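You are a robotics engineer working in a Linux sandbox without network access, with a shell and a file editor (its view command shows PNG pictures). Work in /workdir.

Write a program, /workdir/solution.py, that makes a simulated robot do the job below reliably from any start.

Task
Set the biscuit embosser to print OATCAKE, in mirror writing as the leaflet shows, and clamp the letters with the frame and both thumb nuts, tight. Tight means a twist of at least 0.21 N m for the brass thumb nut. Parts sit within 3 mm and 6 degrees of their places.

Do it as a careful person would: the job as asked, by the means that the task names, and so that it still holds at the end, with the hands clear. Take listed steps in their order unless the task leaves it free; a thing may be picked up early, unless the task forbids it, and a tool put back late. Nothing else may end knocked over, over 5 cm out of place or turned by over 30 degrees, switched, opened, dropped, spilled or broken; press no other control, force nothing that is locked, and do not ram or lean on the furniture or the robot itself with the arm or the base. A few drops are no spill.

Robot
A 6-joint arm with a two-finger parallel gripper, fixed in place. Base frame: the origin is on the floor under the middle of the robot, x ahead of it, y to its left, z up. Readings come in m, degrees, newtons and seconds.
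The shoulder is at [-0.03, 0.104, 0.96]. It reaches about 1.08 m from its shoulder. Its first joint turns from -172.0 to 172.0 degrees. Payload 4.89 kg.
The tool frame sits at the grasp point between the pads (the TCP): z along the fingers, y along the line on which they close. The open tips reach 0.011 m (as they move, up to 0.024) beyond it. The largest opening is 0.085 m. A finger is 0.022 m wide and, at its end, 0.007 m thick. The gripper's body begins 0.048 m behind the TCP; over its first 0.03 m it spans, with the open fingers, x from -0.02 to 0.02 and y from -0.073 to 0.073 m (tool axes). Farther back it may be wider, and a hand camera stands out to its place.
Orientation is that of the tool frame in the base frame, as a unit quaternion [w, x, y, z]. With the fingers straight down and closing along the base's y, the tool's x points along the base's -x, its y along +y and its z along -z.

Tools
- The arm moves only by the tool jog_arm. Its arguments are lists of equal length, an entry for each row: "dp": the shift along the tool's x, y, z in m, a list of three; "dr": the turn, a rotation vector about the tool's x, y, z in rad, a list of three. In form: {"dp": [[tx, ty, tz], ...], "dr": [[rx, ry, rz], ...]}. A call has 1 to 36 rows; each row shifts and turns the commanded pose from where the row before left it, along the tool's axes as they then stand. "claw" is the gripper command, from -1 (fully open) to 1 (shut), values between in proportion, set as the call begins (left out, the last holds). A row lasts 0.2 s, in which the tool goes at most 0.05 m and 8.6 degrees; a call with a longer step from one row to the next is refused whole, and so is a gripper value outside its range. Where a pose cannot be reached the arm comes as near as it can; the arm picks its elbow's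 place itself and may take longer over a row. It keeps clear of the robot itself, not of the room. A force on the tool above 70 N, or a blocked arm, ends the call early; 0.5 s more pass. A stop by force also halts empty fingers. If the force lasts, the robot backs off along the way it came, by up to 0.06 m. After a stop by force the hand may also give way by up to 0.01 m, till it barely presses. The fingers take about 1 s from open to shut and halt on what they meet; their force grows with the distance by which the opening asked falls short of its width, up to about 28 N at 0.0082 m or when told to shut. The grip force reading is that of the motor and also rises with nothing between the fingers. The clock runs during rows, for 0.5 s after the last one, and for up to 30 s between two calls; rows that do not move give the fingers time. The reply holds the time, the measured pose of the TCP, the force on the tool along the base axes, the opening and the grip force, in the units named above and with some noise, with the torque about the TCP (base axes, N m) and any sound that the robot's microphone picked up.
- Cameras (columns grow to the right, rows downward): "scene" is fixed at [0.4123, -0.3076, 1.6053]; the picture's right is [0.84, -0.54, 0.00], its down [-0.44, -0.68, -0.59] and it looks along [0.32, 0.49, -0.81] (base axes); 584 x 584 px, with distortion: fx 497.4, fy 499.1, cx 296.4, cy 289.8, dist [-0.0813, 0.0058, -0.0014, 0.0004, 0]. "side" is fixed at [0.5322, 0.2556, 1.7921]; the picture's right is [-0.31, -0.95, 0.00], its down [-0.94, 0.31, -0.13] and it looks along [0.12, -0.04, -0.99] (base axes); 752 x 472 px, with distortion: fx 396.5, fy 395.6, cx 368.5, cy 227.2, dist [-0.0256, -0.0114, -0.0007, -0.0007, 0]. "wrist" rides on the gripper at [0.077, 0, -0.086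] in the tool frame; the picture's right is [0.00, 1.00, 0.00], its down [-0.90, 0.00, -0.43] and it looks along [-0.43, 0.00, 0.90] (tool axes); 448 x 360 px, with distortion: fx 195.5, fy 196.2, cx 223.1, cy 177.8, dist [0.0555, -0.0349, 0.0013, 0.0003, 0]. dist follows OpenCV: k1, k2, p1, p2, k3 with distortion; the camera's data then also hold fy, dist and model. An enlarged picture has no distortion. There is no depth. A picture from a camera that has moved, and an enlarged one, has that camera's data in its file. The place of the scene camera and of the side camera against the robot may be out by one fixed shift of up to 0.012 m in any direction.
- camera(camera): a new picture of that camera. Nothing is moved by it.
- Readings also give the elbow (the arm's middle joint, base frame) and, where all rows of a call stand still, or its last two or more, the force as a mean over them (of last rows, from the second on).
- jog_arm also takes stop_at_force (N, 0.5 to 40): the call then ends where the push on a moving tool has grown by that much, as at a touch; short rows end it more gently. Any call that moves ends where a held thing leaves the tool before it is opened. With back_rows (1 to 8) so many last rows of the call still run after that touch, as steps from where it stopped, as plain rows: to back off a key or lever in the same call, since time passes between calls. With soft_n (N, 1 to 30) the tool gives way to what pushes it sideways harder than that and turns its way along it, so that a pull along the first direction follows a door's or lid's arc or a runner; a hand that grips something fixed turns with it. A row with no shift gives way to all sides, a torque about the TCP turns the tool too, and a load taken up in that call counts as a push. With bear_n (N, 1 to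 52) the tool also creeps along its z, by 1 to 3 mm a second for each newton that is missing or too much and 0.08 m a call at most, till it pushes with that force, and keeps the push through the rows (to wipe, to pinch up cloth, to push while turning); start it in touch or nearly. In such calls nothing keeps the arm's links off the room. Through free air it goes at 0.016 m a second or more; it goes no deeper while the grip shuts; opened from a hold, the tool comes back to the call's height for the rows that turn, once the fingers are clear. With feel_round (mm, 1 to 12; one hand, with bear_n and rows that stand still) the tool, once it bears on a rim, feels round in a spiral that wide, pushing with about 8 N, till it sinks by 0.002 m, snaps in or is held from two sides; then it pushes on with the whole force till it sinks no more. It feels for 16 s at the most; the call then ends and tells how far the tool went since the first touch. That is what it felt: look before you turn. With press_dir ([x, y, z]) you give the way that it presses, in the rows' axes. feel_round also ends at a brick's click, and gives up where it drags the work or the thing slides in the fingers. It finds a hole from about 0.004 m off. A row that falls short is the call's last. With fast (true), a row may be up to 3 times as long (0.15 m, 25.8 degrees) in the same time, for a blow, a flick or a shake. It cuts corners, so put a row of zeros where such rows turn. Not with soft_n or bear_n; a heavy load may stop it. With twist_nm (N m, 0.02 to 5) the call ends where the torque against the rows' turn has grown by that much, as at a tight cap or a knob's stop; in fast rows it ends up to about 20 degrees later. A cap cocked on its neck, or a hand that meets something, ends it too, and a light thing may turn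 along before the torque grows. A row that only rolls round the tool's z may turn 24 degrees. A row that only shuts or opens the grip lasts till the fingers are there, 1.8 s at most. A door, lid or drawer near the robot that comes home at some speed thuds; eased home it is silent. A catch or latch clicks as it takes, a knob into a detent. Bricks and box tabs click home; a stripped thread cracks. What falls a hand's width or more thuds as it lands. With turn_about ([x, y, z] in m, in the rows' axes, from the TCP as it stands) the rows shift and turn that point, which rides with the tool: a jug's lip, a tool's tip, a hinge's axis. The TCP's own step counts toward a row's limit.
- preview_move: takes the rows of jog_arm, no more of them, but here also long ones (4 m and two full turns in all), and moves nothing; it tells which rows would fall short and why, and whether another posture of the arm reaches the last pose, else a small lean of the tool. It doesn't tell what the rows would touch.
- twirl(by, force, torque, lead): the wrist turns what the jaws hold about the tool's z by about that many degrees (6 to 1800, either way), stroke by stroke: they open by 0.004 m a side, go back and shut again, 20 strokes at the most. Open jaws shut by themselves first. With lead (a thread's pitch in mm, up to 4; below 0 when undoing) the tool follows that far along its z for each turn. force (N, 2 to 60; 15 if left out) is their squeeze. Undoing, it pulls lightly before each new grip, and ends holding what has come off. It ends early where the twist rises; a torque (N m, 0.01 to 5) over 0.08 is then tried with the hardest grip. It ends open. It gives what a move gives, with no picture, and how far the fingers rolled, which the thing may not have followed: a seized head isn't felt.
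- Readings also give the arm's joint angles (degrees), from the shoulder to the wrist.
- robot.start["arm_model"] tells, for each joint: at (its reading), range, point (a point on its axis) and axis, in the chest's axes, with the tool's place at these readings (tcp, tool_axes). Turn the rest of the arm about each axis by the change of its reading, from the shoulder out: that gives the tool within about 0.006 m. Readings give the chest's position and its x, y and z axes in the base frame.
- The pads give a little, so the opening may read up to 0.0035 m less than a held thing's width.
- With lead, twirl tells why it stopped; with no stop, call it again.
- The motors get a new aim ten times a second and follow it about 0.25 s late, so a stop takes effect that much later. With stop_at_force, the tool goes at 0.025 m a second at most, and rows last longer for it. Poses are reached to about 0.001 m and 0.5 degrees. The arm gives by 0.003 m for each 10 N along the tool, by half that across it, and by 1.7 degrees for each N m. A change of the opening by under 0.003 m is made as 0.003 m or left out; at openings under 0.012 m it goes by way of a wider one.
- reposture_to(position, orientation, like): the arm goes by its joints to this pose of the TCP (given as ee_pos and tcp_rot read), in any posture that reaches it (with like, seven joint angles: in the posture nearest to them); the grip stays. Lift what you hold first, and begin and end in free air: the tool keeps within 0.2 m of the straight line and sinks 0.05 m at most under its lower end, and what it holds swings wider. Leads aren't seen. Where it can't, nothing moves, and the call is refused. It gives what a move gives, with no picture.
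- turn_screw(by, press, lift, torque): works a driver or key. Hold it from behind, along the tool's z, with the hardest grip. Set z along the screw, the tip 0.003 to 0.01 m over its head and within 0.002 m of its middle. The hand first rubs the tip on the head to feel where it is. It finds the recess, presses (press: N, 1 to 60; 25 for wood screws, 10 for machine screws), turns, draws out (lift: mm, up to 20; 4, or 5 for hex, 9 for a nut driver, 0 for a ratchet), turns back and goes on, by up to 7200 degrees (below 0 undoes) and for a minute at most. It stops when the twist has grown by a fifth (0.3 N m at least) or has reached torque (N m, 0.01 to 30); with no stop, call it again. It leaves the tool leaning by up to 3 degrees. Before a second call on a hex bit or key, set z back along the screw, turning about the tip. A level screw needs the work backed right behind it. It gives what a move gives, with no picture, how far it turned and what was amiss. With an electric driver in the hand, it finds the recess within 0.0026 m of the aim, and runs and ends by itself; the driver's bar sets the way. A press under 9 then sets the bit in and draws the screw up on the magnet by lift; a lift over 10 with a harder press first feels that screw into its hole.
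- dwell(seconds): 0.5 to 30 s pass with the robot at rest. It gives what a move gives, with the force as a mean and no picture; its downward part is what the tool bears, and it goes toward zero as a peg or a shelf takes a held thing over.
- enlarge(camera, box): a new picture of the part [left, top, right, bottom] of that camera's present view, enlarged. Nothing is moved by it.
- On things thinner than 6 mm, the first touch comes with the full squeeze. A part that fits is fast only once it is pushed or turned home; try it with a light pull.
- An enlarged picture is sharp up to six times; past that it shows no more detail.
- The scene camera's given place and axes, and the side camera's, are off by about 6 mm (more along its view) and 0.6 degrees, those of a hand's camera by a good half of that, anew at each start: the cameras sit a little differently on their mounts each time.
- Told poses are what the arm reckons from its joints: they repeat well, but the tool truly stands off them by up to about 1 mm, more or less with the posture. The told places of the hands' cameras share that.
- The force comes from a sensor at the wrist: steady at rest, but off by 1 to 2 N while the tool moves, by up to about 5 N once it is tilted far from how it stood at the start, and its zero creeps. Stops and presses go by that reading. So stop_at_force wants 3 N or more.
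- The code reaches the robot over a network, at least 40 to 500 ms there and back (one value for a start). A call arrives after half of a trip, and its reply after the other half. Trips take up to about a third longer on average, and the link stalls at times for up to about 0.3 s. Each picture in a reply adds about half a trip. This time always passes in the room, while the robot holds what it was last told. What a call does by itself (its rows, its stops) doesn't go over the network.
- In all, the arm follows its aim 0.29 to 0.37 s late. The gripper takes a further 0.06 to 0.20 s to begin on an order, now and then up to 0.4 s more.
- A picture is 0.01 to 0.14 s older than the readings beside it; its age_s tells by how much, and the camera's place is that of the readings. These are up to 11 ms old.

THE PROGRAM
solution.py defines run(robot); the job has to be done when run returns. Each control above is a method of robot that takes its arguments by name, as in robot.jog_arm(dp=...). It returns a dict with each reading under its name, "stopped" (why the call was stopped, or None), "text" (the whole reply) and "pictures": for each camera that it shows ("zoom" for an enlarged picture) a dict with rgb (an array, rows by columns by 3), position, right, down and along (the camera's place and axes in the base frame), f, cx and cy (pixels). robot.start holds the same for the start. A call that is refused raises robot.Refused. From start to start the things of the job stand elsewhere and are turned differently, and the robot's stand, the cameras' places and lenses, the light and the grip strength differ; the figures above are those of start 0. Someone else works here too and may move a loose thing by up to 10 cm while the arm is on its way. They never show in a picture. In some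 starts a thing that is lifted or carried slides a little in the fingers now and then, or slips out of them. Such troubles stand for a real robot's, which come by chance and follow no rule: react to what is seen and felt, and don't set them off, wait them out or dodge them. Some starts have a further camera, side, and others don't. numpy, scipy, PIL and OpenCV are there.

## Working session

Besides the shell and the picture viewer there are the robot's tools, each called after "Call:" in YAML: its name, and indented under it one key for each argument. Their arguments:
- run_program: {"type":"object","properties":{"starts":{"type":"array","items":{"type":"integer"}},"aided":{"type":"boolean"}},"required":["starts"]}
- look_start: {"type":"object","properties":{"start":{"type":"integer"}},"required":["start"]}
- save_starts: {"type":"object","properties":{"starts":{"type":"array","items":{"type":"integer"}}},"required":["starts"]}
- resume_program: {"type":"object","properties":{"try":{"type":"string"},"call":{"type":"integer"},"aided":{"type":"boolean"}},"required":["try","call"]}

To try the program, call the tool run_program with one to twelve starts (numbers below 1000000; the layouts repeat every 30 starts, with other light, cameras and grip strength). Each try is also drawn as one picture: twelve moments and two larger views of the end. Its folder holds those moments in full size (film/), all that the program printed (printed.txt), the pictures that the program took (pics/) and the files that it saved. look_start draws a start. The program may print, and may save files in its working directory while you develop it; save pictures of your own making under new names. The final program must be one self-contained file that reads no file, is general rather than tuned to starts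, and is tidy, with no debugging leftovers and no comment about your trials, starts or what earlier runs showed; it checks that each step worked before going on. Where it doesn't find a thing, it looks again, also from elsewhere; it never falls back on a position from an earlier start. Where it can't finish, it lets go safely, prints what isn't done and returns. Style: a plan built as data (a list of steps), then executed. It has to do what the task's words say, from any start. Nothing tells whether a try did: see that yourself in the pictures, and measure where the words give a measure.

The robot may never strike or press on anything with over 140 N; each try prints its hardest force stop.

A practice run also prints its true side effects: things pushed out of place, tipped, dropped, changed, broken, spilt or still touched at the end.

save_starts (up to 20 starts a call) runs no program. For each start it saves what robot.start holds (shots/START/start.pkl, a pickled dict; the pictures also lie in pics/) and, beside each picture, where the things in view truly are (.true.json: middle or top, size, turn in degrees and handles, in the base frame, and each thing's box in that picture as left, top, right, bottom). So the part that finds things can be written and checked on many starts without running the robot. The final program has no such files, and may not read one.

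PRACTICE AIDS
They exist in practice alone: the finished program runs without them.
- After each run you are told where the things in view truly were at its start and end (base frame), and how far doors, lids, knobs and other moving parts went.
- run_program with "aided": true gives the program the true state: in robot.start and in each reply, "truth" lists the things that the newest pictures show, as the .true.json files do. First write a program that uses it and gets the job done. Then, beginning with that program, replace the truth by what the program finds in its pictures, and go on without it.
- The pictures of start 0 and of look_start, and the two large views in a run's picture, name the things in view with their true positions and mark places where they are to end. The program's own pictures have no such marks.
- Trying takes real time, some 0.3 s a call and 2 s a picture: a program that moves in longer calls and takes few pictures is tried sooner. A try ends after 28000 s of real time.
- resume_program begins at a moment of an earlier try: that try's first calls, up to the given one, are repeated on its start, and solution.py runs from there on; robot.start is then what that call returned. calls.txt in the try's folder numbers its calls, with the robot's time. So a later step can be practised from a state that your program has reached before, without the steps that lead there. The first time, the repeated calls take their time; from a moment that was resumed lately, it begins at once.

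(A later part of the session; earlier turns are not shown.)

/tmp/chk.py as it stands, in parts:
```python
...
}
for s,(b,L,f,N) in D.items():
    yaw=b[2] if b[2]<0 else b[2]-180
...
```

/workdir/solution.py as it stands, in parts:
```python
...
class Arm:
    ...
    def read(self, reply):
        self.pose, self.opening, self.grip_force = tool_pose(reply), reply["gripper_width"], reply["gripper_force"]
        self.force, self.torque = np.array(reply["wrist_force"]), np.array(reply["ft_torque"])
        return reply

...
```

View /workdir/runs/033_start225/film.png

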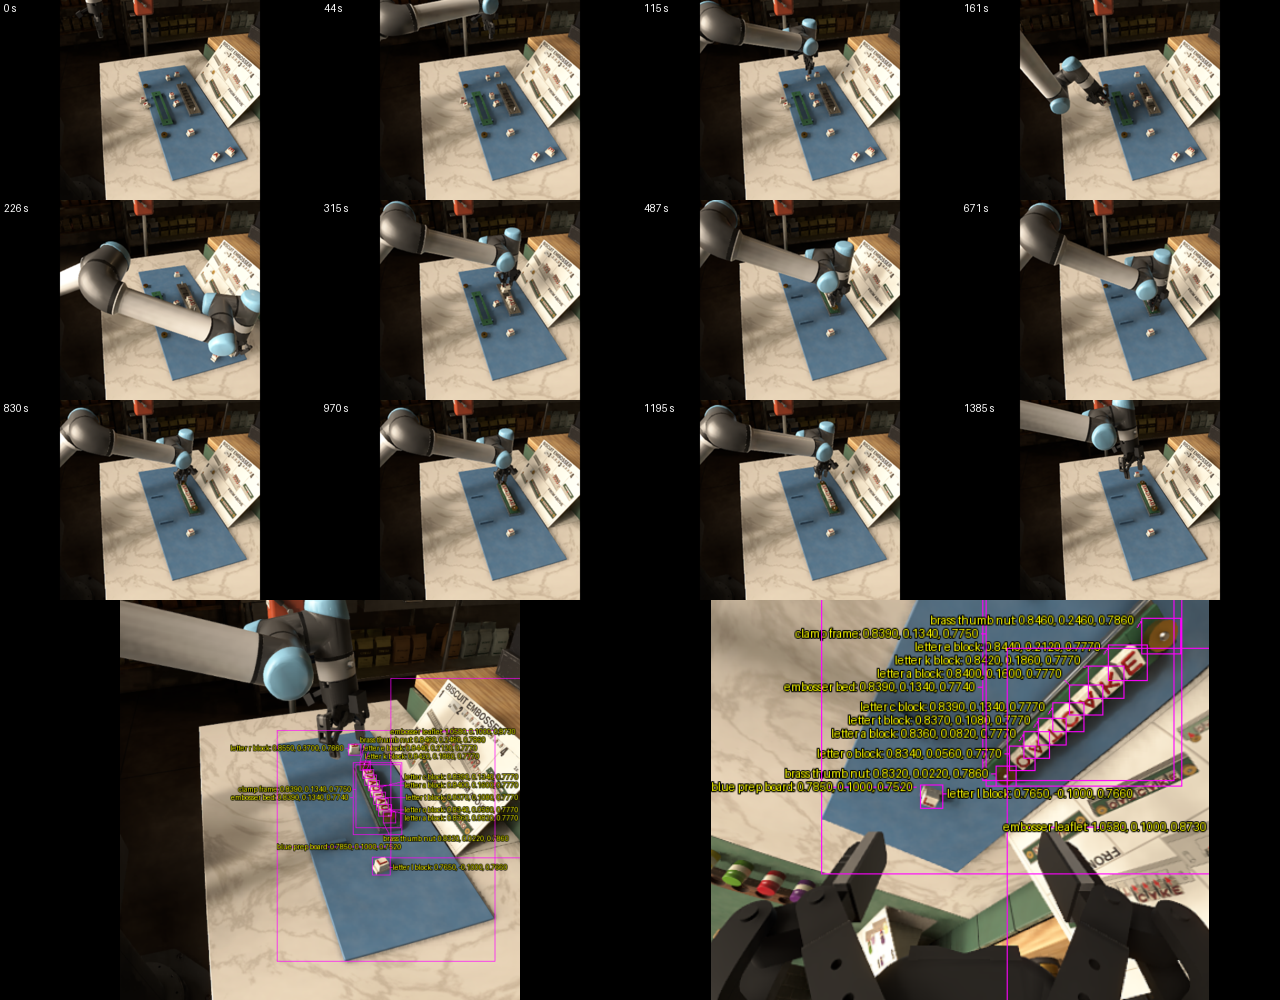

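View /workdir/runs/033_start233/film.png

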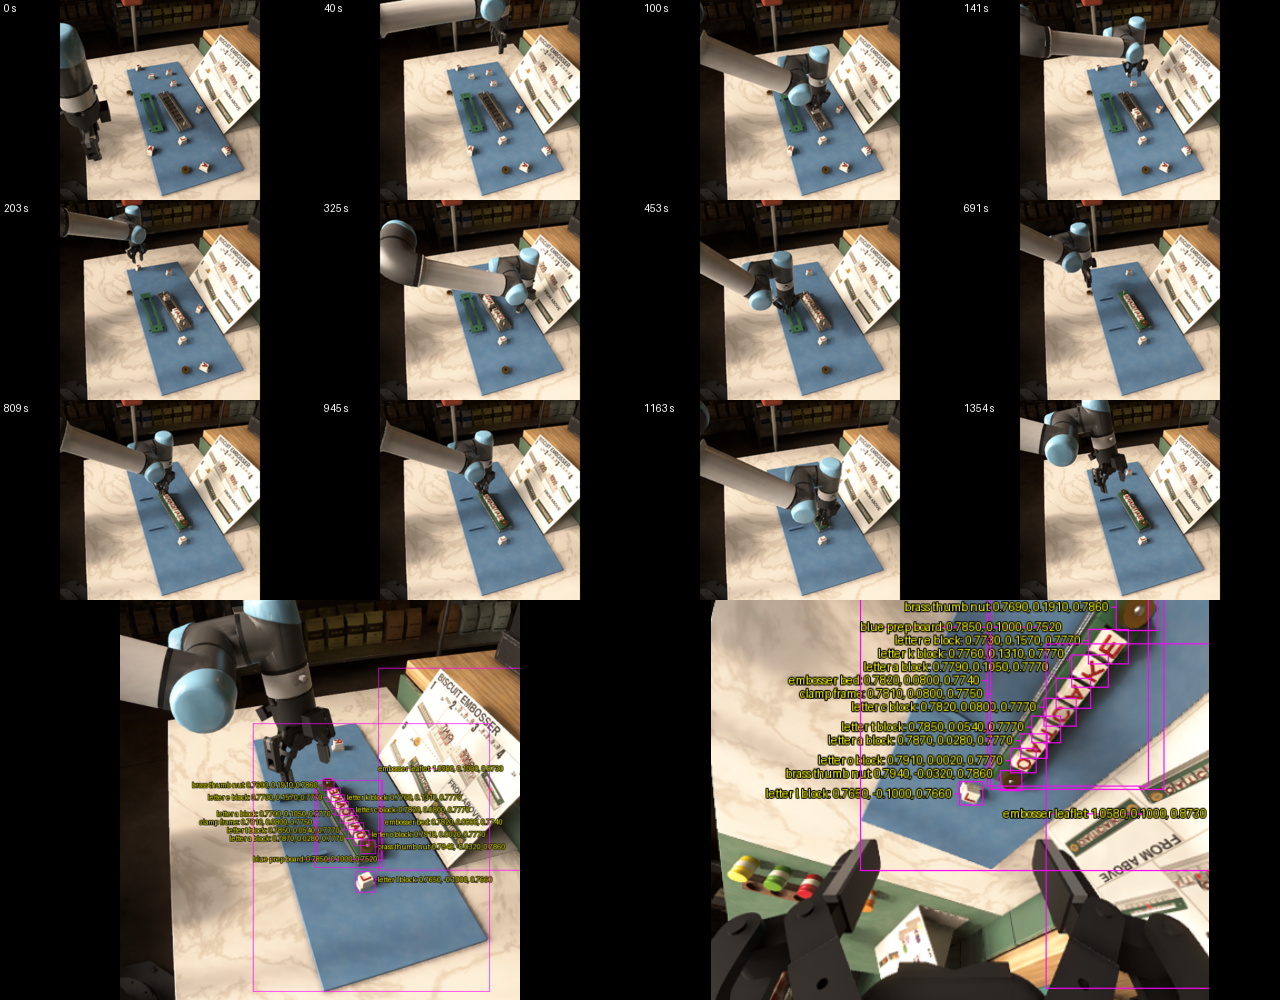

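Call:
run_program:
  starts: [234,235,236,237,238,239,240,241,242,243,244,245]
  aided: false

```text
start 234: the program ran to its end; ended at 1398 s after 715 calls; force stops 0; side effects: none; picture: runs/034_start234/film.png
truly, at the start (base frame, m): embosser bed middle [0.852, 0.193, 0.774], turned -118.0 degrees; letter o block middle [0.796, 0.385, 0.766], turned -169.0 degrees; letter a block middle [0.872, -0.159, 0.766], turned -90.0 degrees; letter t block middle [0.77, 0.568, 0.765], turned -145.0 degrees; letter c block middle [0.825, -0.001, 0.766], turned -104.0 degrees; letter a block middle [0.581, 0.105, 0.756], turned 121.0 degrees; letter k block middle [0.718, 0.516, 0.765], turned 88.0 degrees; letter e block middle [0.875, -0.1, 0.766], turned 130.0 degrees; clamp frame middle [0.675, 0.2, 0.767], turned -90.0 degrees; brass thumb nut middle [0.581, 0.374, 0.748], turned -165.0 degrees; brass thumb nut middle [0.705, -0.145, 0.758], turned 88.0 degrees; lemon curd pot middle [0.425, -0.477, 0.763], turned -90.0 degrees; gooseberry pot middle [0.5, -0.477, 0.763], turned -90.0 degrees; raspberry pot middle [0.575, -0.477, 0.763], turned -90.0 degrees; plum pot middle [0.65, -0.477, 0.763], turned -90.0 degrees; jam holder middle [0.565, -0.567, 0.75], turned 0.0 degrees
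truly, at the end (base frame, m): embosser bed middle [0.851, 0.193, 0.774], turned -118.0 degrees; letter o block middle [0.814, 0.124, 0.777], turned -118.0 degrees; letter a block middle [0.863, 0.216, 0.777], turned -118.0 degrees; letter t block middle [0.839, 0.17, 0.777], turned -118.0 degrees; letter c block middle [0.851, 0.193, 0.777], turned -118.0 degrees; letter a block middle [0.827, 0.147, 0.777], turned -118.0 degrees; letter k block middle [0.875, 0.239, 0.777], turned -118.0 degrees; letter e block middle [0.887, 0.262, 0.777], turned -118.0 degrees; clamp frame middle [0.851, 0.194, 0.775], turned -118.0 degrees; brass thumb nut middle [0.903, 0.292, 0.786], turned -174.0 degrees; brass thumb nut middle [0.799, 0.094, 0.786], turned 100.0 degrees; letter l block middle [0.765, 0.0, 0.766], turned -81.0 degrees; blue prep board middle [0.785, 0.2, 0.752], turned -90.0 degrees; embosser leaflet middle [1.058, 0.2, 0.873], turned -90.0 degrees
truly, parts that move: counter bell button slides from 0 (shut) to 4 (open) mm: -0 at the start, -0 to -0 on the way, -0 at the end
OATCAKE is set and clamped; the nuts took 0.41 and 0.36 N m

start 235: the program ran to its end; ended at 1209 s after 745 calls; force stops 0; side effects: none; picture: runs/034_start235/film.png
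truly, at the start (base frame, m): embosser bed middle [0.958, 0.139, 0.774], turned 108.0 degrees; letter o block middle [0.865, 0.215, 0.766], turned -174.0 degrees; letter a block middle [0.93, -0.239, 0.766], turned 69.0 degrees; letter t block middle [0.842, 0.13, 0.765], turned -132.0 degrees; letter c block middle [0.947, -0.053, 0.766], turned -154.0 degrees; letter a block middle [0.684, -0.179, 0.751], turned -171.0 degrees; letter k block middle [0.69, 0.38, 0.755], turned 75.0 degrees; letter e block middle [0.924, -0.138, 0.766], turned 108.0 degrees; clamp frame middle [0.775, 0.1, 0.767], turned -90.0 degrees; brass thumb nut middle [0.761, 0.381, 0.758], turned 141.0 degrees; brass thumb nut middle [0.834, -0.251, 0.758], turned 86.0 degrees
truly, at the end (base frame, m): embosser bed middle [0.937, 0.136, 0.774], turned 99.0 degrees; letter o block middle [0.95, 0.059, 0.777], turned 99.0 degrees; letter a block middle [0.946, 0.084, 0.777], turned -81.0 degrees; letter t block middle [0.942, 0.11, 0.777], turned -81.0 degrees; letter c block middle [0.937, 0.135, 0.777], turned -81.0 degrees; letter a block middle [0.933, 0.162, 0.777], turned -81.0 degrees; letter k block middle [0.929, 0.187, 0.777], turned -81.0 degrees; letter e block middle [0.925, 0.212, 0.777], turned -81.0 degrees; clamp frame middle [0.937, 0.136, 0.775], turned -81.0 degrees; brass thumb nut middle [0.919, 0.246, 0.786], turned 158.0 degrees; brass thumb nut middle [0.955, 0.025, 0.786], turned -38.0 degrees; blue prep board middle [0.885, 0.1, 0.752], turned -90.0 degrees; letter l block middle [0.865, -0.1, 0.766], turned -81.0 degrees; embosser leaflet middle [1.158, 0.1, 0.873], turned -90.0 degrees; letter r block middle [0.955, 0.37, 0.766], turned -94.0 degrees
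Trouble at 'put the right nut on its stud': the nut has slipped from the fingers
OATCAKE is set and clamped; the nuts took 0.37 and 0.38 N m

start 236: the program ran to its end; ended at 1282 s after 786 calls; force stops 0; side effects: none; picture: runs/034_start236/film.png
truly, at the start (base frame, m): embosser bed middle [0.739, 0.053, 0.774], turned -84.0 degrees; letter o block middle [0.816, 0.059, 0.766], turned -108.0 degrees; letter a block middle [0.886, -0.25, 0.766], turned -178.0 degrees; letter t block middle [0.73, 0.289, 0.765], turned 20.0 degrees; letter c block middle [0.865, -0.147, 0.766], turned -103.0 degrees; letter a block middle [0.599, -0.292, 0.766], turned -71.0 degrees; letter k block middle [0.567, 0.38, 0.765], turned -86.0 degrees; letter e block middle [0.719, -0.197, 0.766], turned -159.0 degrees; clamp frame middle [0.625, 0.05, 0.767], turned -90.0 degrees; brass thumb nut middle [0.68, 0.308, 0.758], turned 147.0 degrees; brass thumb nut middle [0.532, -0.045, 0.748], turned 111.0 degrees; letter l block middle [0.715, -0.15, 0.766], turned -81.0 degrees
truly, at the end (base frame, m): embosser bed middle [0.739, 0.053, 0.774], turned -84.0 degrees; letter o block middle [0.747, -0.025, 0.777], turned -85.0 degrees; letter a block middle [0.744, 0.001, 0.777], turned -84.0 degrees; letter t block middle [0.742, 0.027, 0.777], turned -84.0 degrees; letter c block middle [0.739, 0.053, 0.777], turned -84.0 degrees; letter a block middle [0.737, 0.078, 0.777], turned -84.0 degrees; letter k block middle [0.734, 0.104, 0.777], turned -85.0 degrees; letter e block middle [0.732, 0.13, 0.777], turned -85.0 degrees; clamp frame middle [0.739, 0.052, 0.775], turned -85.0 degrees; brass thumb nut middle [0.728, 0.164, 0.786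], turned 169.0 degrees; brass thumb nut middle [0.75, -0.059, 0.786], turned -16.0 degrees; blue prep board middle [0.735, 0.05, 0.752], turned -90.0 degrees; letter l block middle [0.715, -0.15, 0.766], turned -81.0 degrees; embosser leaflet middle [1.01, 0.052, 0.873], turned -90.0 degrees
truly, parts that move: ticket lever turns from 0 (shut) to 55 (open) degrees: -0 at the start, -0 to -0 on the way, -0 at the end; counter bell button slides from 0 (shut) to 4 (open) mm: -0 at the start, -0 to -0 on the way, -0 at the end; next customer button slides from 0 (shut) to 4 (open) mm: -0 at the start, -0 to -0 on the way, -0 at the end
OATCAKE is set and clamped; the nuts took 0.36 and 0.36 N m

start 237: the program ran to its end; ended at 1026 s after 695 calls; force stops 0; side effects: none; picture: runs/034_start237/film.png
truly, at the start (base frame, m): embosser bed middle [0.81, 0.056, 0.774], turned 90.0 degrees; letter o block middle [0.926, 0.056, 0.766], turned 49.0 degrees; letter a block middle [0.764, -0.267, 0.766], turned 11.0 degrees; letter t block middle [0.928, 0.359, 0.765], turned -72.0 degrees; letter c block middle [0.871, -0.028, 0.766], turned 88.0 degrees; letter a block middle [0.693, -0.263, 0.766], turned -105.0 degrees; letter k block middle [0.722, 0.278, 0.765], turned -75.0 degrees; letter e block middle [0.891, -0.207, 0.766], turned -53.0 degrees; clamp frame middle [0.675, 0.1, 0.767], turned -90.0 degrees; brass thumb nut middle [0.729, 0.451, 0.758], turned -41.0 degrees; brass thumb nut middle [0.714, -0.075, 0.758], turned 169.0 degrees; letter l block middle [0.765, -0.1, 0.766], turned -81.0 degrees; blue prep board middle [0.785, 0.1, 0.752], turned -90.0 degrees
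truly, at the end (base frame, m): embosser bed middle [0.81, 0.056, 0.774], turned 90.0 degrees; letter o block middle [0.809, -0.022, 0.777], turned 90.0 degrees; letter a block middle [0.81, 0.004, 0.777], turned -90.0 degrees; letter t block middle [0.81, 0.03, 0.777], turned -90.0 degrees; letter c block middle [0.81, 0.056, 0.777], turned -90.0 degrees; letter a block middle [0.81, 0.082, 0.777], turned -90.0 degrees; letter k block middle [0.81, 0.108, 0.777], turned -90.0 degrees; letter e block middle [0.81, 0.134, 0.777], turned -90.0 degrees; clamp frame middle [0.81, 0.056, 0.775], turned -91.0 degrees; brass thumb nut middle [0.81, 0.168, 0.786], turned -34.0 degrees; brass thumb nut middle [0.809, -0.056, 0.786], turned 33.0 degrees; letter l block middle [0.765, -0.1, 0.766], turned -81.0 degrees; blue prep board middle [0.785, 0.1, 0.752], turned -90.0 degrees; embosser leaflet middle [1.058, 0.1, 0.873], turned -90.0 degrees
truly, parts that move: counter bell button slides from 0 (shut) to 4 (open) mm: -0 at the start, -0 to -0 on the way, -0 at the end; next customer button slides from 0 (shut) to 4 (open) mm: -0 at the start, -0 to -0 on the way, -0 at the end
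OATCAKE is set and clamped; the nuts took 0.39 and 0.36 N m

start 238: the program ran to its end; ended at 1592 s after 939 calls; force stops 0; side effects: none; picture: runs/034_start238/film.png
truly, at the start (base frame, m): embosser bed middle [0.865, 0.2, 0.774], turned -90.0 degrees; letter o block middle [0.929, 0.209, 0.766], turned 72.0 degrees; letter a block middle [0.814, -0.163, 0.766], turned 86.0 degrees; letter t block middle [0.8, 0.244, 0.765], turned 167.0 degrees; letter c block middle [0.93, 0.015, 0.766], turned -158.0 degrees; letter a block middle [0.639, 0.155, 0.751], turned -28.0 degrees; letter k block middle [0.782, 0.106, 0.765], turned 31.0 degrees; letter e block middle [0.873, -0.128, 0.766], turned 78.0 degrees; clamp frame middle [0.725, 0.2, 0.767], turned -90.0 degrees; brass thumb nut middle [0.737, 0.518, 0.758], turned -179.0 degrees; brass thumb nut middle [0.675, -0.005, 0.758], turned 149.0 degrees; gooseberry pot middle [0.55, -0.477, 0.763], turned -90.0 degrees; lemon curd pot middle [0.475, -0.477, 0.763], turned -90.0 degrees; raspberry pot middle [0.625, -0.477, 0.763], turned -90.0 degrees; plum pot middle [0.7, -0.477, 0.763], turned -90.0 degrees; jam holder middle [0.615, -0.567, 0.75], turned 0.0 degrees
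truly, at the end (base frame, m): embosser bed middle [0.865, 0.2, 0.774], turned -91.0 degrees; letter o block middle [0.864, 0.122, 0.777], turned 89.0 degrees; letter a block middle [0.864, 0.148, 0.777], turned -91.0 degrees; letter t block middle [0.865, 0.174, 0.777], turned -91.0 degrees; letter c block middle [0.865, 0.2, 0.777], turned -91.0 degrees; letter a block middle [0.865, 0.226, 0.777], turned -91.0 degrees; letter k block middle [0.865, 0.252, 0.777], turned -90.0 degrees; letter e block middle [0.866, 0.278, 0.777], turned -91.0 degrees; clamp frame middle [0.865, 0.2, 0.775], turned -91.0 degrees; brass thumb nut middle [0.866, 0.312, 0.786], turned -166.0 degrees; brass thumb nut middle [0.864, 0.088, 0.786], turned -6.0 degrees; letter l block middle [0.815, 0.0, 0.766], turned -81.0 degrees; blue prep board middle [0.835, 0.2, 0.752], turned -90.0 degrees; embosser leaflet middle [1.108, 0.2, 0.873], turned -90.0 degrees
truly, parts that move: counter bell button slides from 0 (shut) to 4 (open) mm: -0 at the start, -0 to -0 on the way, -0 at the end
Trouble at 'set letter 5, A': the A is not where it was
OATCAKE is set and clamped; the nuts took 0.31 and 0.30 N m

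start 239: the program ran to its end; ended at 1323 s after 737 calls; force stops 0; side effects: none; picture: runs/034_start239/film.png
truly, at the start (base frame, m): embosser bed middle [0.815, 0.15, 0.774], turned -90.0 degrees; letter o block middle [0.928, 0.147, 0.766], turned -141.0 degrees; letter a block middle [0.947, -0.146, 0.766], turned 131.0 degrees; letter t block middle [0.843, 0.482, 0.765], turned -161.0 degrees; letter c block middle [0.82, -0.039, 0.766], turned 143.0 degrees; letter a block middle [0.579, -0.087, 0.756], turned -164.0 degrees; letter k block middle [0.677, 0.401, 0.765], turned -48.0 degrees; letter e block middle [0.892, -0.167, 0.766], turned -176.0 degrees; clamp frame middle [0.675, 0.15, 0.767], turned -90.0 degrees; brass thumb nut middle [0.606, 0.347, 0.752], turned 148.0 degrees; brass thumb nut middle [0.576, 0.004, 0.748], turned 101.0 degrees
truly, at the end (base frame, m): embosser bed middle [0.815, 0.15, 0.774], turned -90.0 degrees; letter o block middle [0.815, 0.071, 0.777], turned -90.0 degrees; letter a block middle [0.815, 0.097, 0.777], turned -90.0 degrees; letter t block middle [0.815, 0.124, 0.777], turned -89.0 degrees; letter c block middle [0.815, 0.149, 0.777], turned -90.0 degrees; letter a block middle [0.815, 0.175, 0.777], turned -90.0 degrees; letter k block middle [0.815, 0.202, 0.777], turned -90.0 degrees; letter e block middle [0.815, 0.227, 0.777], turned -90.0 degrees; clamp frame middle [0.815, 0.15, 0.775], turned -90.0 degrees; brass thumb nut middle [0.814, 0.262, 0.786], turned 150.0 degrees; brass thumb nut middle [0.815, 0.038, 0.786], turned -44.0 degrees; letter l block middle [0.765, -0.05, 0.766], turned -81.0 degrees; blue prep board middle [0.785, 0.15, 0.752], turned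 -90.0 degrees; embosser leaflet middle [1.058, 0.15, 0.873], turned -90.0 degrees
truly, parts that move: ticket lever turns from 0 (shut) to 55 (open) degrees: -0 at the start, -0 to -0 on the way, -0 at the end; queue back button slides from 0 (shut) to 4 (open) mm: -0 at the start, -0 to -0 on the way, -0 at the end; next customer button slides from 0 (shut) to 4 (open) mm: -0 at the start, -0 to -0 on the way, -0 at the end
OATCAKE is set and clamped; the nuts took 0.37 and 0.36 N m

start 240: the program ran to its end; ended at 1200 s after 762 calls; force stops 0; side effects: none; picture: runs/034_start240/film.png
truly, at the start (base frame, m): embosser bed middle [0.865, 0.2, 0.774], turned -90.0 degrees; letter o block middle [0.934, 0.275, 0.766], turned -87.0 degrees; letter a block middle [0.908, -0.115, 0.766], turned -168.0 degrees; letter t block middle [0.97, 0.429, 0.765], turned 74.0 degrees; letter c block middle [0.955, 0.107, 0.766], turned 10.0 degrees; letter a block middle [0.694, -0.051, 0.766], turned 43.0 degrees; letter k block middle [0.674, 0.41, 0.765], turned -98.0 degrees; letter e block middle [0.798, 0.117, 0.766], turned -86.0 degrees; clamp frame middle [0.725, 0.2, 0.767], turned -90.0 degrees; brass thumb nut middle [0.655, 0.493, 0.75], turned 157.0 degrees; brass thumb nut middle [0.655, -0.115, 0.75], turned 18.0 degrees; letter l block middle [0.815, 0.0, 0.766], turned -81.0 degrees
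truly, at the end (base frame, m): embosser bed middle [0.864, 0.2, 0.774], turned -90.0 degrees; letter o block middle [0.865, 0.121, 0.777], turned -90.0 degrees; letter a block middle [0.865, 0.225, 0.777], turned -90.0 degrees; letter t block middle [0.864, 0.174, 0.777], turned -90.0 degrees; letter c block middle [0.864, 0.2, 0.777], turned -90.0 degrees; letter a block middle [0.865, 0.148, 0.777], turned -90.0 degrees; letter k block middle [0.864, 0.251, 0.777], turned -90.0 degrees; letter e block middle [0.864, 0.278, 0.777], turned -90.0 degrees; clamp frame middle [0.864, 0.199, 0.775], turned -90.0 degrees; brass thumb nut middle [0.865, 0.088, 0.786], turned 130.0 degrees; brass thumb nut middle [0.864, 0.312, 0.786], turned -79.0 degrees; letter l block middle [0.815, 0.0, 0.766], turned -81.0 degrees; blue prep board middle [0.835, 0.2, 0.752], turned -90.0 degrees; embosser leaflet middle [1.108, 0.2, 0.873], turned -90.0 degrees
truly, parts that move: counter bell button slides from 0 (shut) to 4 (open) mm: -0 at the start, -0 to -0 on the way, -0 at the end; next customer button slides from 0 (shut) to 4 (open) mm: -0 at the start, -0 to -0 on the way, -0 at the end
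OATCAKE is set and clamped; the nuts took 0.39 and 0.40 N m

start 241: the program ran to its end; ended at 1137 s after 718 calls; force stops 0; side effects: none; picture: runs/034_start241/film.png
truly, at the start (base frame, m): embosser bed middle [0.784, 0.178, 0.774], turned 104.0 degrees; letter o block middle [0.886, 0.407, 0.766], turned 151.0 degrees; letter a block middle [0.912, -0.075, 0.766], turned -88.0 degrees; letter t block middle [0.792, 0.429, 0.765], turned -17.0 degrees; letter c block middle [0.892, 0.107, 0.766], turned 5.0 degrees; letter a block middle [0.639, -0.085, 0.766], turned 3.0 degrees; letter k block middle [0.594, 0.295, 0.755], turned -133.0 degrees; letter e block middle [0.774, -0.16, 0.766], turned -56.0 degrees; clamp frame middle [0.675, 0.2, 0.767], turned -90.0 degrees; brass thumb nut middle [0.723, 0.427, 0.758], turned 10.0 degrees; brass thumb nut middle [0.605, 0.212, 0.75], turned 78.0 degrees
truly, at the end (base frame, m): embosser bed middle [0.783, 0.178, 0.774], turned 104.0 degrees; letter o block middle [0.802, 0.102, 0.777], turned 103.0 degrees; letter a block middle [0.796, 0.128, 0.777], turned -77.0 degrees; letter t block middle [0.789, 0.153, 0.777], turned -77.0 degrees; letter c block middle [0.783, 0.178, 0.777], turned -76.0 degrees; letter a block middle [0.777, 0.203, 0.777], turned -76.0 degrees; letter k block middle [0.771, 0.228, 0.777], turned -76.0 degrees; letter e block middle [0.765, 0.254, 0.777], turned -77.0 degrees; clamp frame middle [0.783, 0.178, 0.775], turned -77.0 degrees; brass thumb nut middle [0.809, 0.069, 0.786], turned 20.0 degrees; brass thumb nut middle [0.757, 0.287, 0.786], turned -65.0 degrees; letter l block middle [0.765, 0.0, 0.766], turned -81.0 degrees;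 blue prep board middle [0.785, 0.2, 0.752], turned -90.0 degrees; embosser leaflet middle [1.058, 0.2, 0.873], turned -90.0 degrees
truly, parts that move: ticket lever turns from 0 (shut) to 55 (open) degrees: -0 at the start, -0 to -0 on the way, -0 at the end
OATCAKE is set and clamped; the nuts took 0.36 and 0.35 N m

start 242: the program ran to its end; ended at 1222 s after 770 calls; force stops 0; side effects: none; picture: runs/034_start242/film.png
truly, at the start (base frame, m): embosser bed middle [0.816, 0.116, 0.774], turned -105.0 degrees; letter o block middle [0.76, 0.341, 0.766], turned 11.0 degrees; letter a block middle [0.792, -0.153, 0.766], turned 32.0 degrees; letter t block middle [0.929, 0.412, 0.765], turned -87.0 degrees; letter c block middle [0.931, 0.236, 0.766], turned 162.0 degrees; letter a block middle [0.603, 0.092, 0.756], turned 0.0 degrees; letter k block middle [0.635, 0.41, 0.765], turned -18.0 degrees; letter e block middle [0.899, -0.078, 0.766], turned -11.0 degrees; clamp frame middle [0.675, 0.15, 0.767], turned -90.0 degrees; brass thumb nut middle [0.585, 0.154, 0.748], turned 130.0 degrees; brass thumb nut middle [0.605, -0.161, 0.75], turned 26.0 degrees; letter l block middle [0.765, -0.05, 0.766], turned -81.0 degrees; blue prep board middle [0.785, 0.15, 0.752], turned -90.0 degrees
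truly, at the end (base frame, m): embosser bed middle [0.816, 0.116, 0.774], turned -104.0 degrees; letter o block middle [0.797, 0.04, 0.777], turned 76.0 degrees; letter a block middle [0.823, 0.142, 0.777], turned -104.0 degrees; letter t block middle [0.81, 0.091, 0.777], turned -104.0 degrees; letter c block middle [0.816, 0.116, 0.777], turned -105.0 degrees; letter a block middle [0.804, 0.066, 0.777], turned -104.0 degrees; letter k block middle [0.829, 0.166, 0.777], turned -104.0 degrees; letter e block middle [0.836, 0.192, 0.777], turned -105.0 degrees; clamp frame middle [0.817, 0.117, 0.775], turned -105.0 degrees; brass thumb nut middle [0.789, 0.008, 0.786], turned 136.0 degrees; brass thumb nut middle [0.844, 0.225, 0.786], turned -87.0 degrees; letter l block middle [0.765, -0.05, 0.766], turned -81.0 degrees; blue prep board middle [0.785, 0.15, 0.752], turned -90.0 degrees; embosser leaflet middle [1.058, 0.15, 0.873], turned -90.0 degrees
truly, parts that move: counter bell button slides from 0 (shut) to 4 (open) mm: -0 at the start, -0 to -0 on the way, -0 at the end
Trouble at 'put the left nut on its stud': the nut has slipped from the fingers
OATCAKE is set and clamped; the nuts took 0.41 and 0.37 N m

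start 243: the program ran to its end; ended at 1193 s after 754 calls; force stops 0; side effects: none; picture: runs/034_start243/film.png
truly, at the start (base frame, m): embosser bed middle [0.915, 0.1, 0.774], turned -90.0 degrees; letter o block middle [0.998, 0.196, 0.766], turned 52.0 degrees; letter a block middle [0.844, -0.221, 0.766], turned 64.0 degrees; letter t block middle [0.879, 0.417, 0.765], turned -81.0 degrees; letter c block middle [0.989, 0.005, 0.766], turned 4.0 degrees; letter a block middle [0.689, -0.197, 0.756], turned -88.0 degrees; letter k block middle [0.783, 0.372, 0.765], turned -62.0 degrees; letter e block middle [0.951, -0.123, 0.766], turned -129.0 degrees; clamp frame middle [0.775, 0.1, 0.767], turned -90.0 degrees; brass thumb nut middle [0.692, 0.317, 0.748], turned -78.0 degrees; brass thumb nut middle [0.676, -0.081, 0.748], turned -165.0 degrees
truly, at the end (base frame, m): embosser bed middle [0.914, 0.1, 0.774], turned -90.0 degrees; letter o block middle [0.914, 0.021, 0.777], turned 90.0 degrees; letter a block middle [0.914, 0.048, 0.777], turned -90.0 degrees; letter t block middle [0.914, 0.073, 0.777], turned -90.0 degrees; letter c block middle [0.914, 0.1, 0.777], turned -90.0 degrees; letter a block middle [0.914, 0.126, 0.777], turned -90.0 degrees; letter k block middle [0.914, 0.152, 0.777], turned -90.0 degrees; letter e block middle [0.914, 0.178, 0.777], turned -90.0 degrees; clamp frame middle [0.914, 0.1, 0.775], turned -90.0 degrees; brass thumb nut middle [0.914, 0.212, 0.786], turned -54.0 degrees; brass thumb nut middle [0.914, -0.012, 0.786], turned 46.0 degrees; letter l block middle [0.865, -0.1, 0.766], turned -81.0 degrees; blue prep board middle [0.885, 0.1, 0.752], turned -90.0 degrees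; embosser leaflet middle [1.159, 0.09, 0.873], turned -90.0 degrees; letter r block middle [0.955, 0.37, 0.766], turned -94.0 degrees
truly, parts that move: next customer button slides from 0 (shut) to 4 (open) mm: -0 at the start, -0 to -0 on the way, -0 at the end
Trouble at 'set letter 4, C': the arm was stopped on its way (stopped in row 4: the held thing left the tool; the commanded pose is now the measured one)
OATCAKE is set and clamped; the nuts took 0.41 and 0.36 N m

start 244: the program ran to its end; ended at 1319 s after 795 calls; force stops 0; side effects: none; picture: runs/034_start244/film.png
truly, at the start (base frame, m): embosser bed middle [0.93, 0.111, 0.774], turned 102.0 degrees; letter o block middle [0.961, 0.297, 0.766], turned -158.0 degrees; letter a block middle [0.9, -0.21, 0.766], turned 98.0 degrees; letter t block middle [0.856, 0.396, 0.765], turned 153.0 degrees; letter c block middle [0.955, -0.05, 0.766], turned -86.0 degrees; letter a block middle [0.842, 0.169, 0.766], turned -157.0 degrees; letter k block middle [0.81, 0.389, 0.765], turned -169.0 degrees; letter e block middle [1.037, -0.103, 0.766], turned -37.0 degrees; clamp frame middle [0.775, 0.15, 0.767], turned -90.0 degrees; brass thumb nut middle [0.717, 0.469, 0.758], turned -77.0 degrees; brass thumb nut middle [0.788, -0.193, 0.758], turned 28.0 degrees; letter l block middle [0.865, -0.05, 0.766], turned -81.0 degrees; blue prep board middle [0.885, 0.15, 0.752], turned -90.0 degrees
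truly, at the end (base frame, m): embosser bed middle [0.93, 0.111, 0.774], turned 102.0 degrees; letter o block middle [0.946, 0.035, 0.777], turned -78.0 degrees; letter a block middle [0.925, 0.137, 0.777], turned -78.0 degrees; letter t block middle [0.936, 0.086, 0.777], turned -78.0 degrees; letter c block middle [0.93, 0.112, 0.777], turned -78.0 degrees; letter a block middle [0.941, 0.06, 0.777], turned -78.0 degrees; letter k block middle [0.92, 0.162, 0.777], turned -78.0 degrees; letter e block middle [0.914, 0.188, 0.777], turned -78.0 degrees; clamp frame middle [0.93, 0.112, 0.775], turned -78.0 degrees; brass thumb nut middle [0.907, 0.221, 0.786], turned -61.0 degrees; brass thumb nut middle [0.953, 0.002, 0.786], turned -81.0 degrees; letter l block middle [0.865, -0.05, 0.766], turned -81.0 degrees; blue prep board middle [0.885, 0.15, 0.752], turned -90.0 degrees; embosser leaflet middle [1.158, 0.15, 0.873], turned -90.0 degrees
truly, parts that move: counter bell button slides from 0 (shut) to 4 (open) mm: -0 at the start, -0 to -0 on the way, -0 at the end
Trouble at 'set letter 3, T': the T is not where it was
OATCAKE is set and clamped; the nuts took 0.37 and 0.42 N m

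start 245: the program ran to its end; ended at 1054 s after 681 calls; force stops 0; side effects: none; picture: runs/034_start245/film.png
truly, at the start (base frame, m): embosser bed middle [0.865, 0.15, 0.774], turned -90.0 degrees; letter o block middle [0.925, 0.268, 0.766], turned 3.0 degrees; letter a block middle [0.848, -0.176, 0.766], turned -59.0 degrees; letter t block middle [0.807, 0.319, 0.765], turned -58.0 degrees; letter c block middle [0.95, 0.063, 0.766], turned -147.0 degrees; letter a block middle [0.784, -0.165, 0.766], turned -121.0 degrees; letter k block middle [0.64, 0.259, 0.755], turned 1.0 degrees; letter e block middle [0.911, -0.209, 0.766], turned 131.0 degrees; clamp frame middle [0.725, 0.15, 0.767], turned -90.0 degrees; brass thumb nut middle [0.722, 0.501, 0.758], turned -61.0 degrees; brass thumb nut middle [0.696, -0.093, 0.758], turned -114.0 degrees; lemon curd pot middle [0.475, -0.527, 0.763], turned -90.0 degrees; gooseberry pot middle [0.55, -0.527, 0.763], turned -90.0 degrees
truly, at the end (base frame, m): embosser bed middle [0.864, 0.15, 0.774], turned -90.0 degrees; letter o block middle [0.864, 0.072, 0.777], turned 90.0 degrees; letter a block middle [0.864, 0.098, 0.777], turned -90.0 degrees; letter t block middle [0.864, 0.124, 0.777], turned -90.0 degrees; letter c block middle [0.864, 0.15, 0.777], turned -90.0 degrees; letter a block middle [0.864, 0.176, 0.777], turned -90.0 degrees; letter k block middle [0.864, 0.202, 0.777], turned -91.0 degrees; letter e block middle [0.864, 0.228, 0.777], turned -90.0 degrees; clamp frame middle [0.864, 0.149, 0.775], turned -91.0 degrees; brass thumb nut middle [0.864, 0.262, 0.786], turned -44.0 degrees; brass thumb nut middle [0.863, 0.038, 0.786], turned 109.0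 degrees; letter l block middle [0.815, -0.05, 0.766], turned -81.0 degrees; blue prep board middle [0.835, 0.15, 0.752], turned -90.0 degrees; embosser leaflet middle [1.108, 0.15, 0.873], turned -90.0 degrees
truly, parts that move: counter bell button slides from 0 (shut) to 4 (open) mm: -0 at the start, -0 to -0 on the way, -0 at the end; next customer button slides from 0 (shut) to 4 (open) mm: -0 at the start, -0 to -0 on the way, -0 at the end
Trouble at 'set letter 7, E': the arm was stopped on its way (stopped in row 9: the held thing left the tool; the commanded pose is now the measured one)
OATCAKE is set and clamped; the nuts took 0.39 and 0.36 N m
```

```bash
cd /workdir && md5sum solution.py && python3 - <<'EOF'
src=open('/tmp/chk.py').read()
tail=src[src.index('for s,(b,L,f,N)'):]
import numpy as np
D={
234:((.851,.193,-118),[(.814,.124,-118),(.827,.147,-118),(.839,.17,-118),(.851,.193,-118),(.863,.216,-118),(.875,.239,-118),(.887,.262,-118)],(.851,.194,-118),[(.903,.292),(.799,.094)]),
235:((.937,.136,99),[(.95,.059,99),(.946,.084,-81),(.942,.11,-81),(.937,.135,-81),(.933,.162,-81),(.929,.187,-81),(.925,.212,-81)],(.937,.136,-81),[(.919,.246),(.955,.025)]),
236:((.739,.053,-84),[(.747,-.025,-85),(.744,.001,-84),(.742,.027,-84),(.739,.053,-84),(.737,.078,-84),(.734,.104,-85),(.732,.13,-85)],(.739,.052,-85),[(.728,.164),(.75,-.059)]),
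237:((.81,.056,90),[(.809,-.022,90),(.81,.004,-90),(.81,.03,-90),(.81,.056,-90),(.81,.082,-90),(.81,.108,-90),(.81,.134,-90)],(.81,.056,-91),[(.81,.168),(.809,-.056)]),
238:((.865,.2,-91),[(.864,.122,89),(.864,.148,-91),(.865,.174,-91),(.865,.2,-91),(.865,.226,-91),(.865,.252,-90),(.866,.278,-91)],(.865,.2,-91),[(.866,.312),(.864,.088)]),
239:((.815,.15,-90),[(.815,.071,-90),(.815,.097,-90),(.815,.124,-89),(.815,.149,-90),(.815,.175,-90),(.815,.202,-90),(.815,.227,-90)],(.815,.15,-90),[(.814,.262),(.815,.038)]),
240:((.864,.2,-90),[(.865,.121,-90),(.865,.148,-90),(.864,.174,-90),(.864,.2,-90),(.865,.225,-90),(.864,.251,-90),(.864,.278,-90)],(.864,.199,-90),[(.864,.312),(.865,.088)]),
241:((.783,.178,104),[(.802,.102,103),(.796,.128,-77),(.789,.153,-77),(.783,.178,-76),(.777,.203,-76),(.771,.228,-76),(.765,.254,-77)],(.783,.178,-77),[(.757,.287),(.809,.069)]),
242:((.816,.116,-104),[(.797,.04,76),(.804,.066,-104),(.81,.091,-104),(.816,.116,-105),(.823,.142,-104),(.829,.166,-104),(.836,.192,-105)],(.817,.117,-105),[(.844,.225),(.789,.008)]),
243:((.914,.1,-90),[(.914,.021,90),(.914,.048,-90),(.914,.073,-90),(.914,.1,-90),(.914,.126,-90),(.914,.152,-90),(.914,.178,-90)],(.914,.1,-90),[(.914,.212),(.914,-.012)]),
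244:((.93,.111,102),[(.946,.035,-78),(.941,.06,-78),(.936,.086,-78),(.93,.112,-78),(.925,.137,-78),(.92,.162,-78),(.914,.188,-78)],(.93,.112,-78),[(.907,.221),(.953,.002)]),
245:((.864,.15,-90),[(.864,.072,90),(.864,.098,-90),(.864,.124,-90),(.864,.15,-90),(.864,.176,-90),(.864,.202,-91),(.864,.228,-90)],(.864,.149,-91),[(.864,.262),(.863,.038)]),
}
exec(tail)
EOF
grep -H "Trouble" runs/033_*/printed.txt runs/034_*/printed.txt | cut -c1-170; grep -nE "open\(|pickle|np\.load|imread|truth|DEV" solution.py
```

```text
c3cecc2910f7d5ba7ba8a94ec940b1e3  solution.py
234 letters 0.6 mm 0 deg frame 1.0 mm 0 deg nuts 0.6 mm
235 letters 1.1 mm 0 deg frame 0.0 mm 0 deg nuts 0.8 mm
236 letters 1.3 mm 1 deg frame 1.0 mm 1 deg nuts 0.9 mm
237 letters 1.0 mm 0 deg frame 0.0 mm 1 deg nuts 1.0 mm
238 letters 0.9 mm 1 deg frame 0.0 mm 0 deg nuts 1.0 mm
239 letters 1.0 mm 1 deg frame 0.0 mm 0 deg nuts 1.0 mm
240 letters 1.4 mm 0 deg frame 1.0 mm 0 deg nuts 1.0 mm
241 letters 0.9 mm 1 deg frame 0.0 mm 1 deg nuts 1.1 mm
242 letters 1.2 mm 1 deg frame 1.4 mm 1 deg nuts 1.0 mm
243 letters 1.0 mm 0 deg frame 0.0 mm 0 deg nuts 0.0 mm
244 letters 1.0 mm 0 deg frame 1.0 mm 0 deg nuts 0.6 mm
245 letters 0.0 mm 1 deg frame 1.0 mm 1 deg nuts 1.0 mm
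runs/033_start223/printed.txt:Trouble at 'put the right nut on its stud': the arm was stopped on its way (stopped in row 7: the held thing left the tool; the commanded po
runs/033_start228/printed.txt:Trouble at 'set letter 1, O': the arm was stopped on its way (stopped in row 4: the held thing left the tool; the commanded pose is now the 
runs/033_start228/printed.txt:Trouble at 'set letter 6, K': the K is not where it was
runs/033_start231/printed.txt:Trouble at 'lay the frame over the letters': the frame has slipped from the fingers
runs/033_start233/printed.txt:Trouble at 'set letter 6, K': the arm was stopped on its way (stopped in row 5: the held thing left the tool; the commanded pose is now the 
runs/033_start233/printed.txt:Trouble at 'lay the frame over the letters': the arm was stopped on its way (stopped in row 4: the held thing left the tool; the commanded p
runs/034_start235/printed.txt:Trouble at 'put the right nut on its stud': the nut has slipped from the fingers
runs/034_start238/printed.txt:Trouble at 'set letter 5, A': the A is not where it was
runs/034_start242/printed.txt:Trouble at 'put the left nut on its stud': the nut has slipped from the fingers
runs/034_start243/printed.txt:Trouble at 'set letter 4, C': the arm was stopped on its way (stopped in row 4: the held thing left the tool; the commanded pose is now the 
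runs/034_start244/printed.txt:Trouble at 'set letter 3, T': the T is not where it was
runs/034_start245/printed.txt:Trouble at 'set letter 7, E': the arm was stopped on its way (stopped in row 9: the held thing left the tool; the commanded pose is now the 
```

View /workdir/runs/034_start245/film.png

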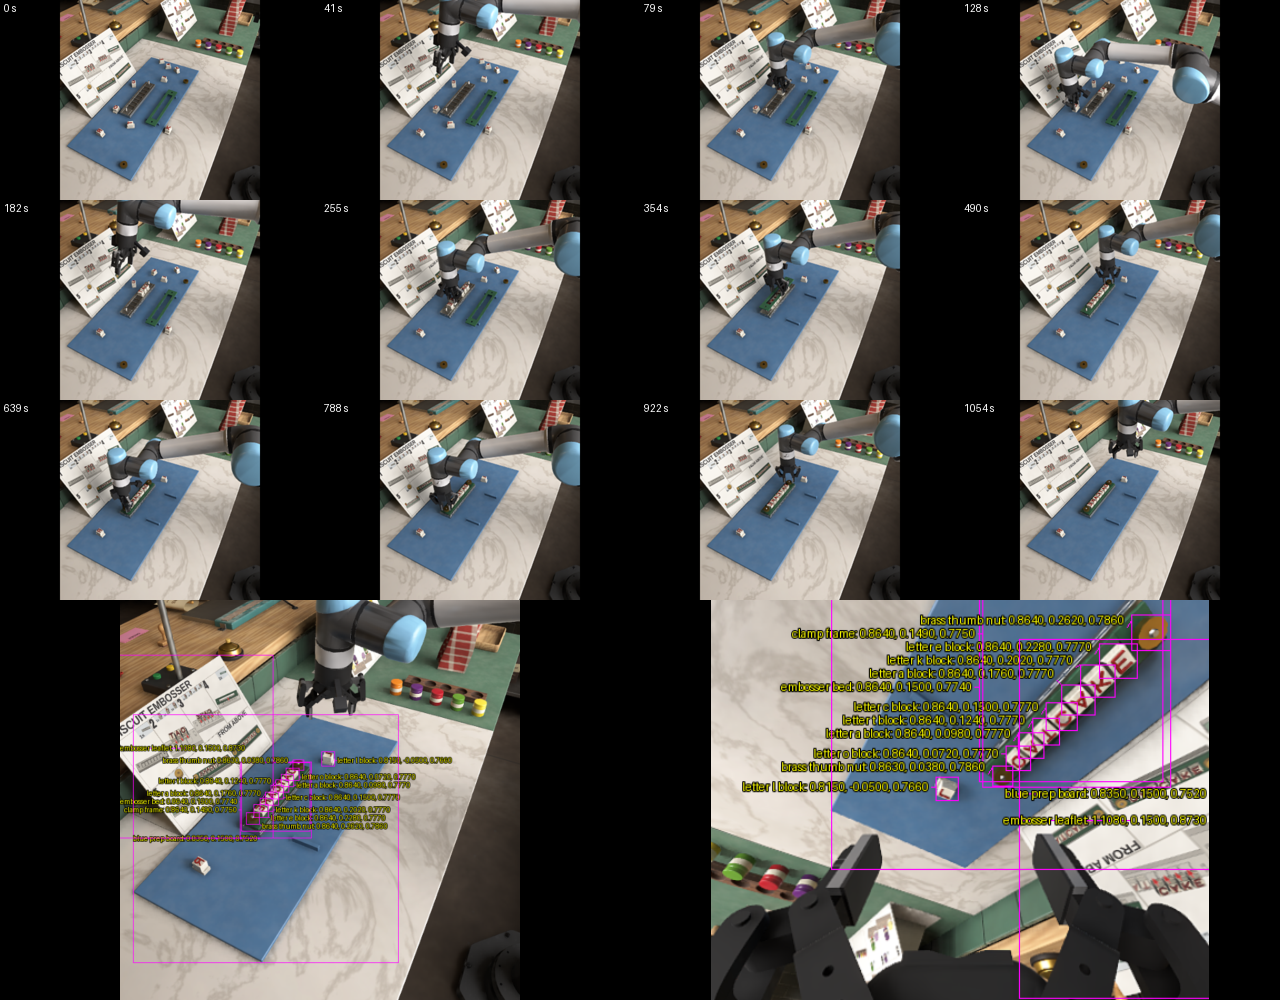

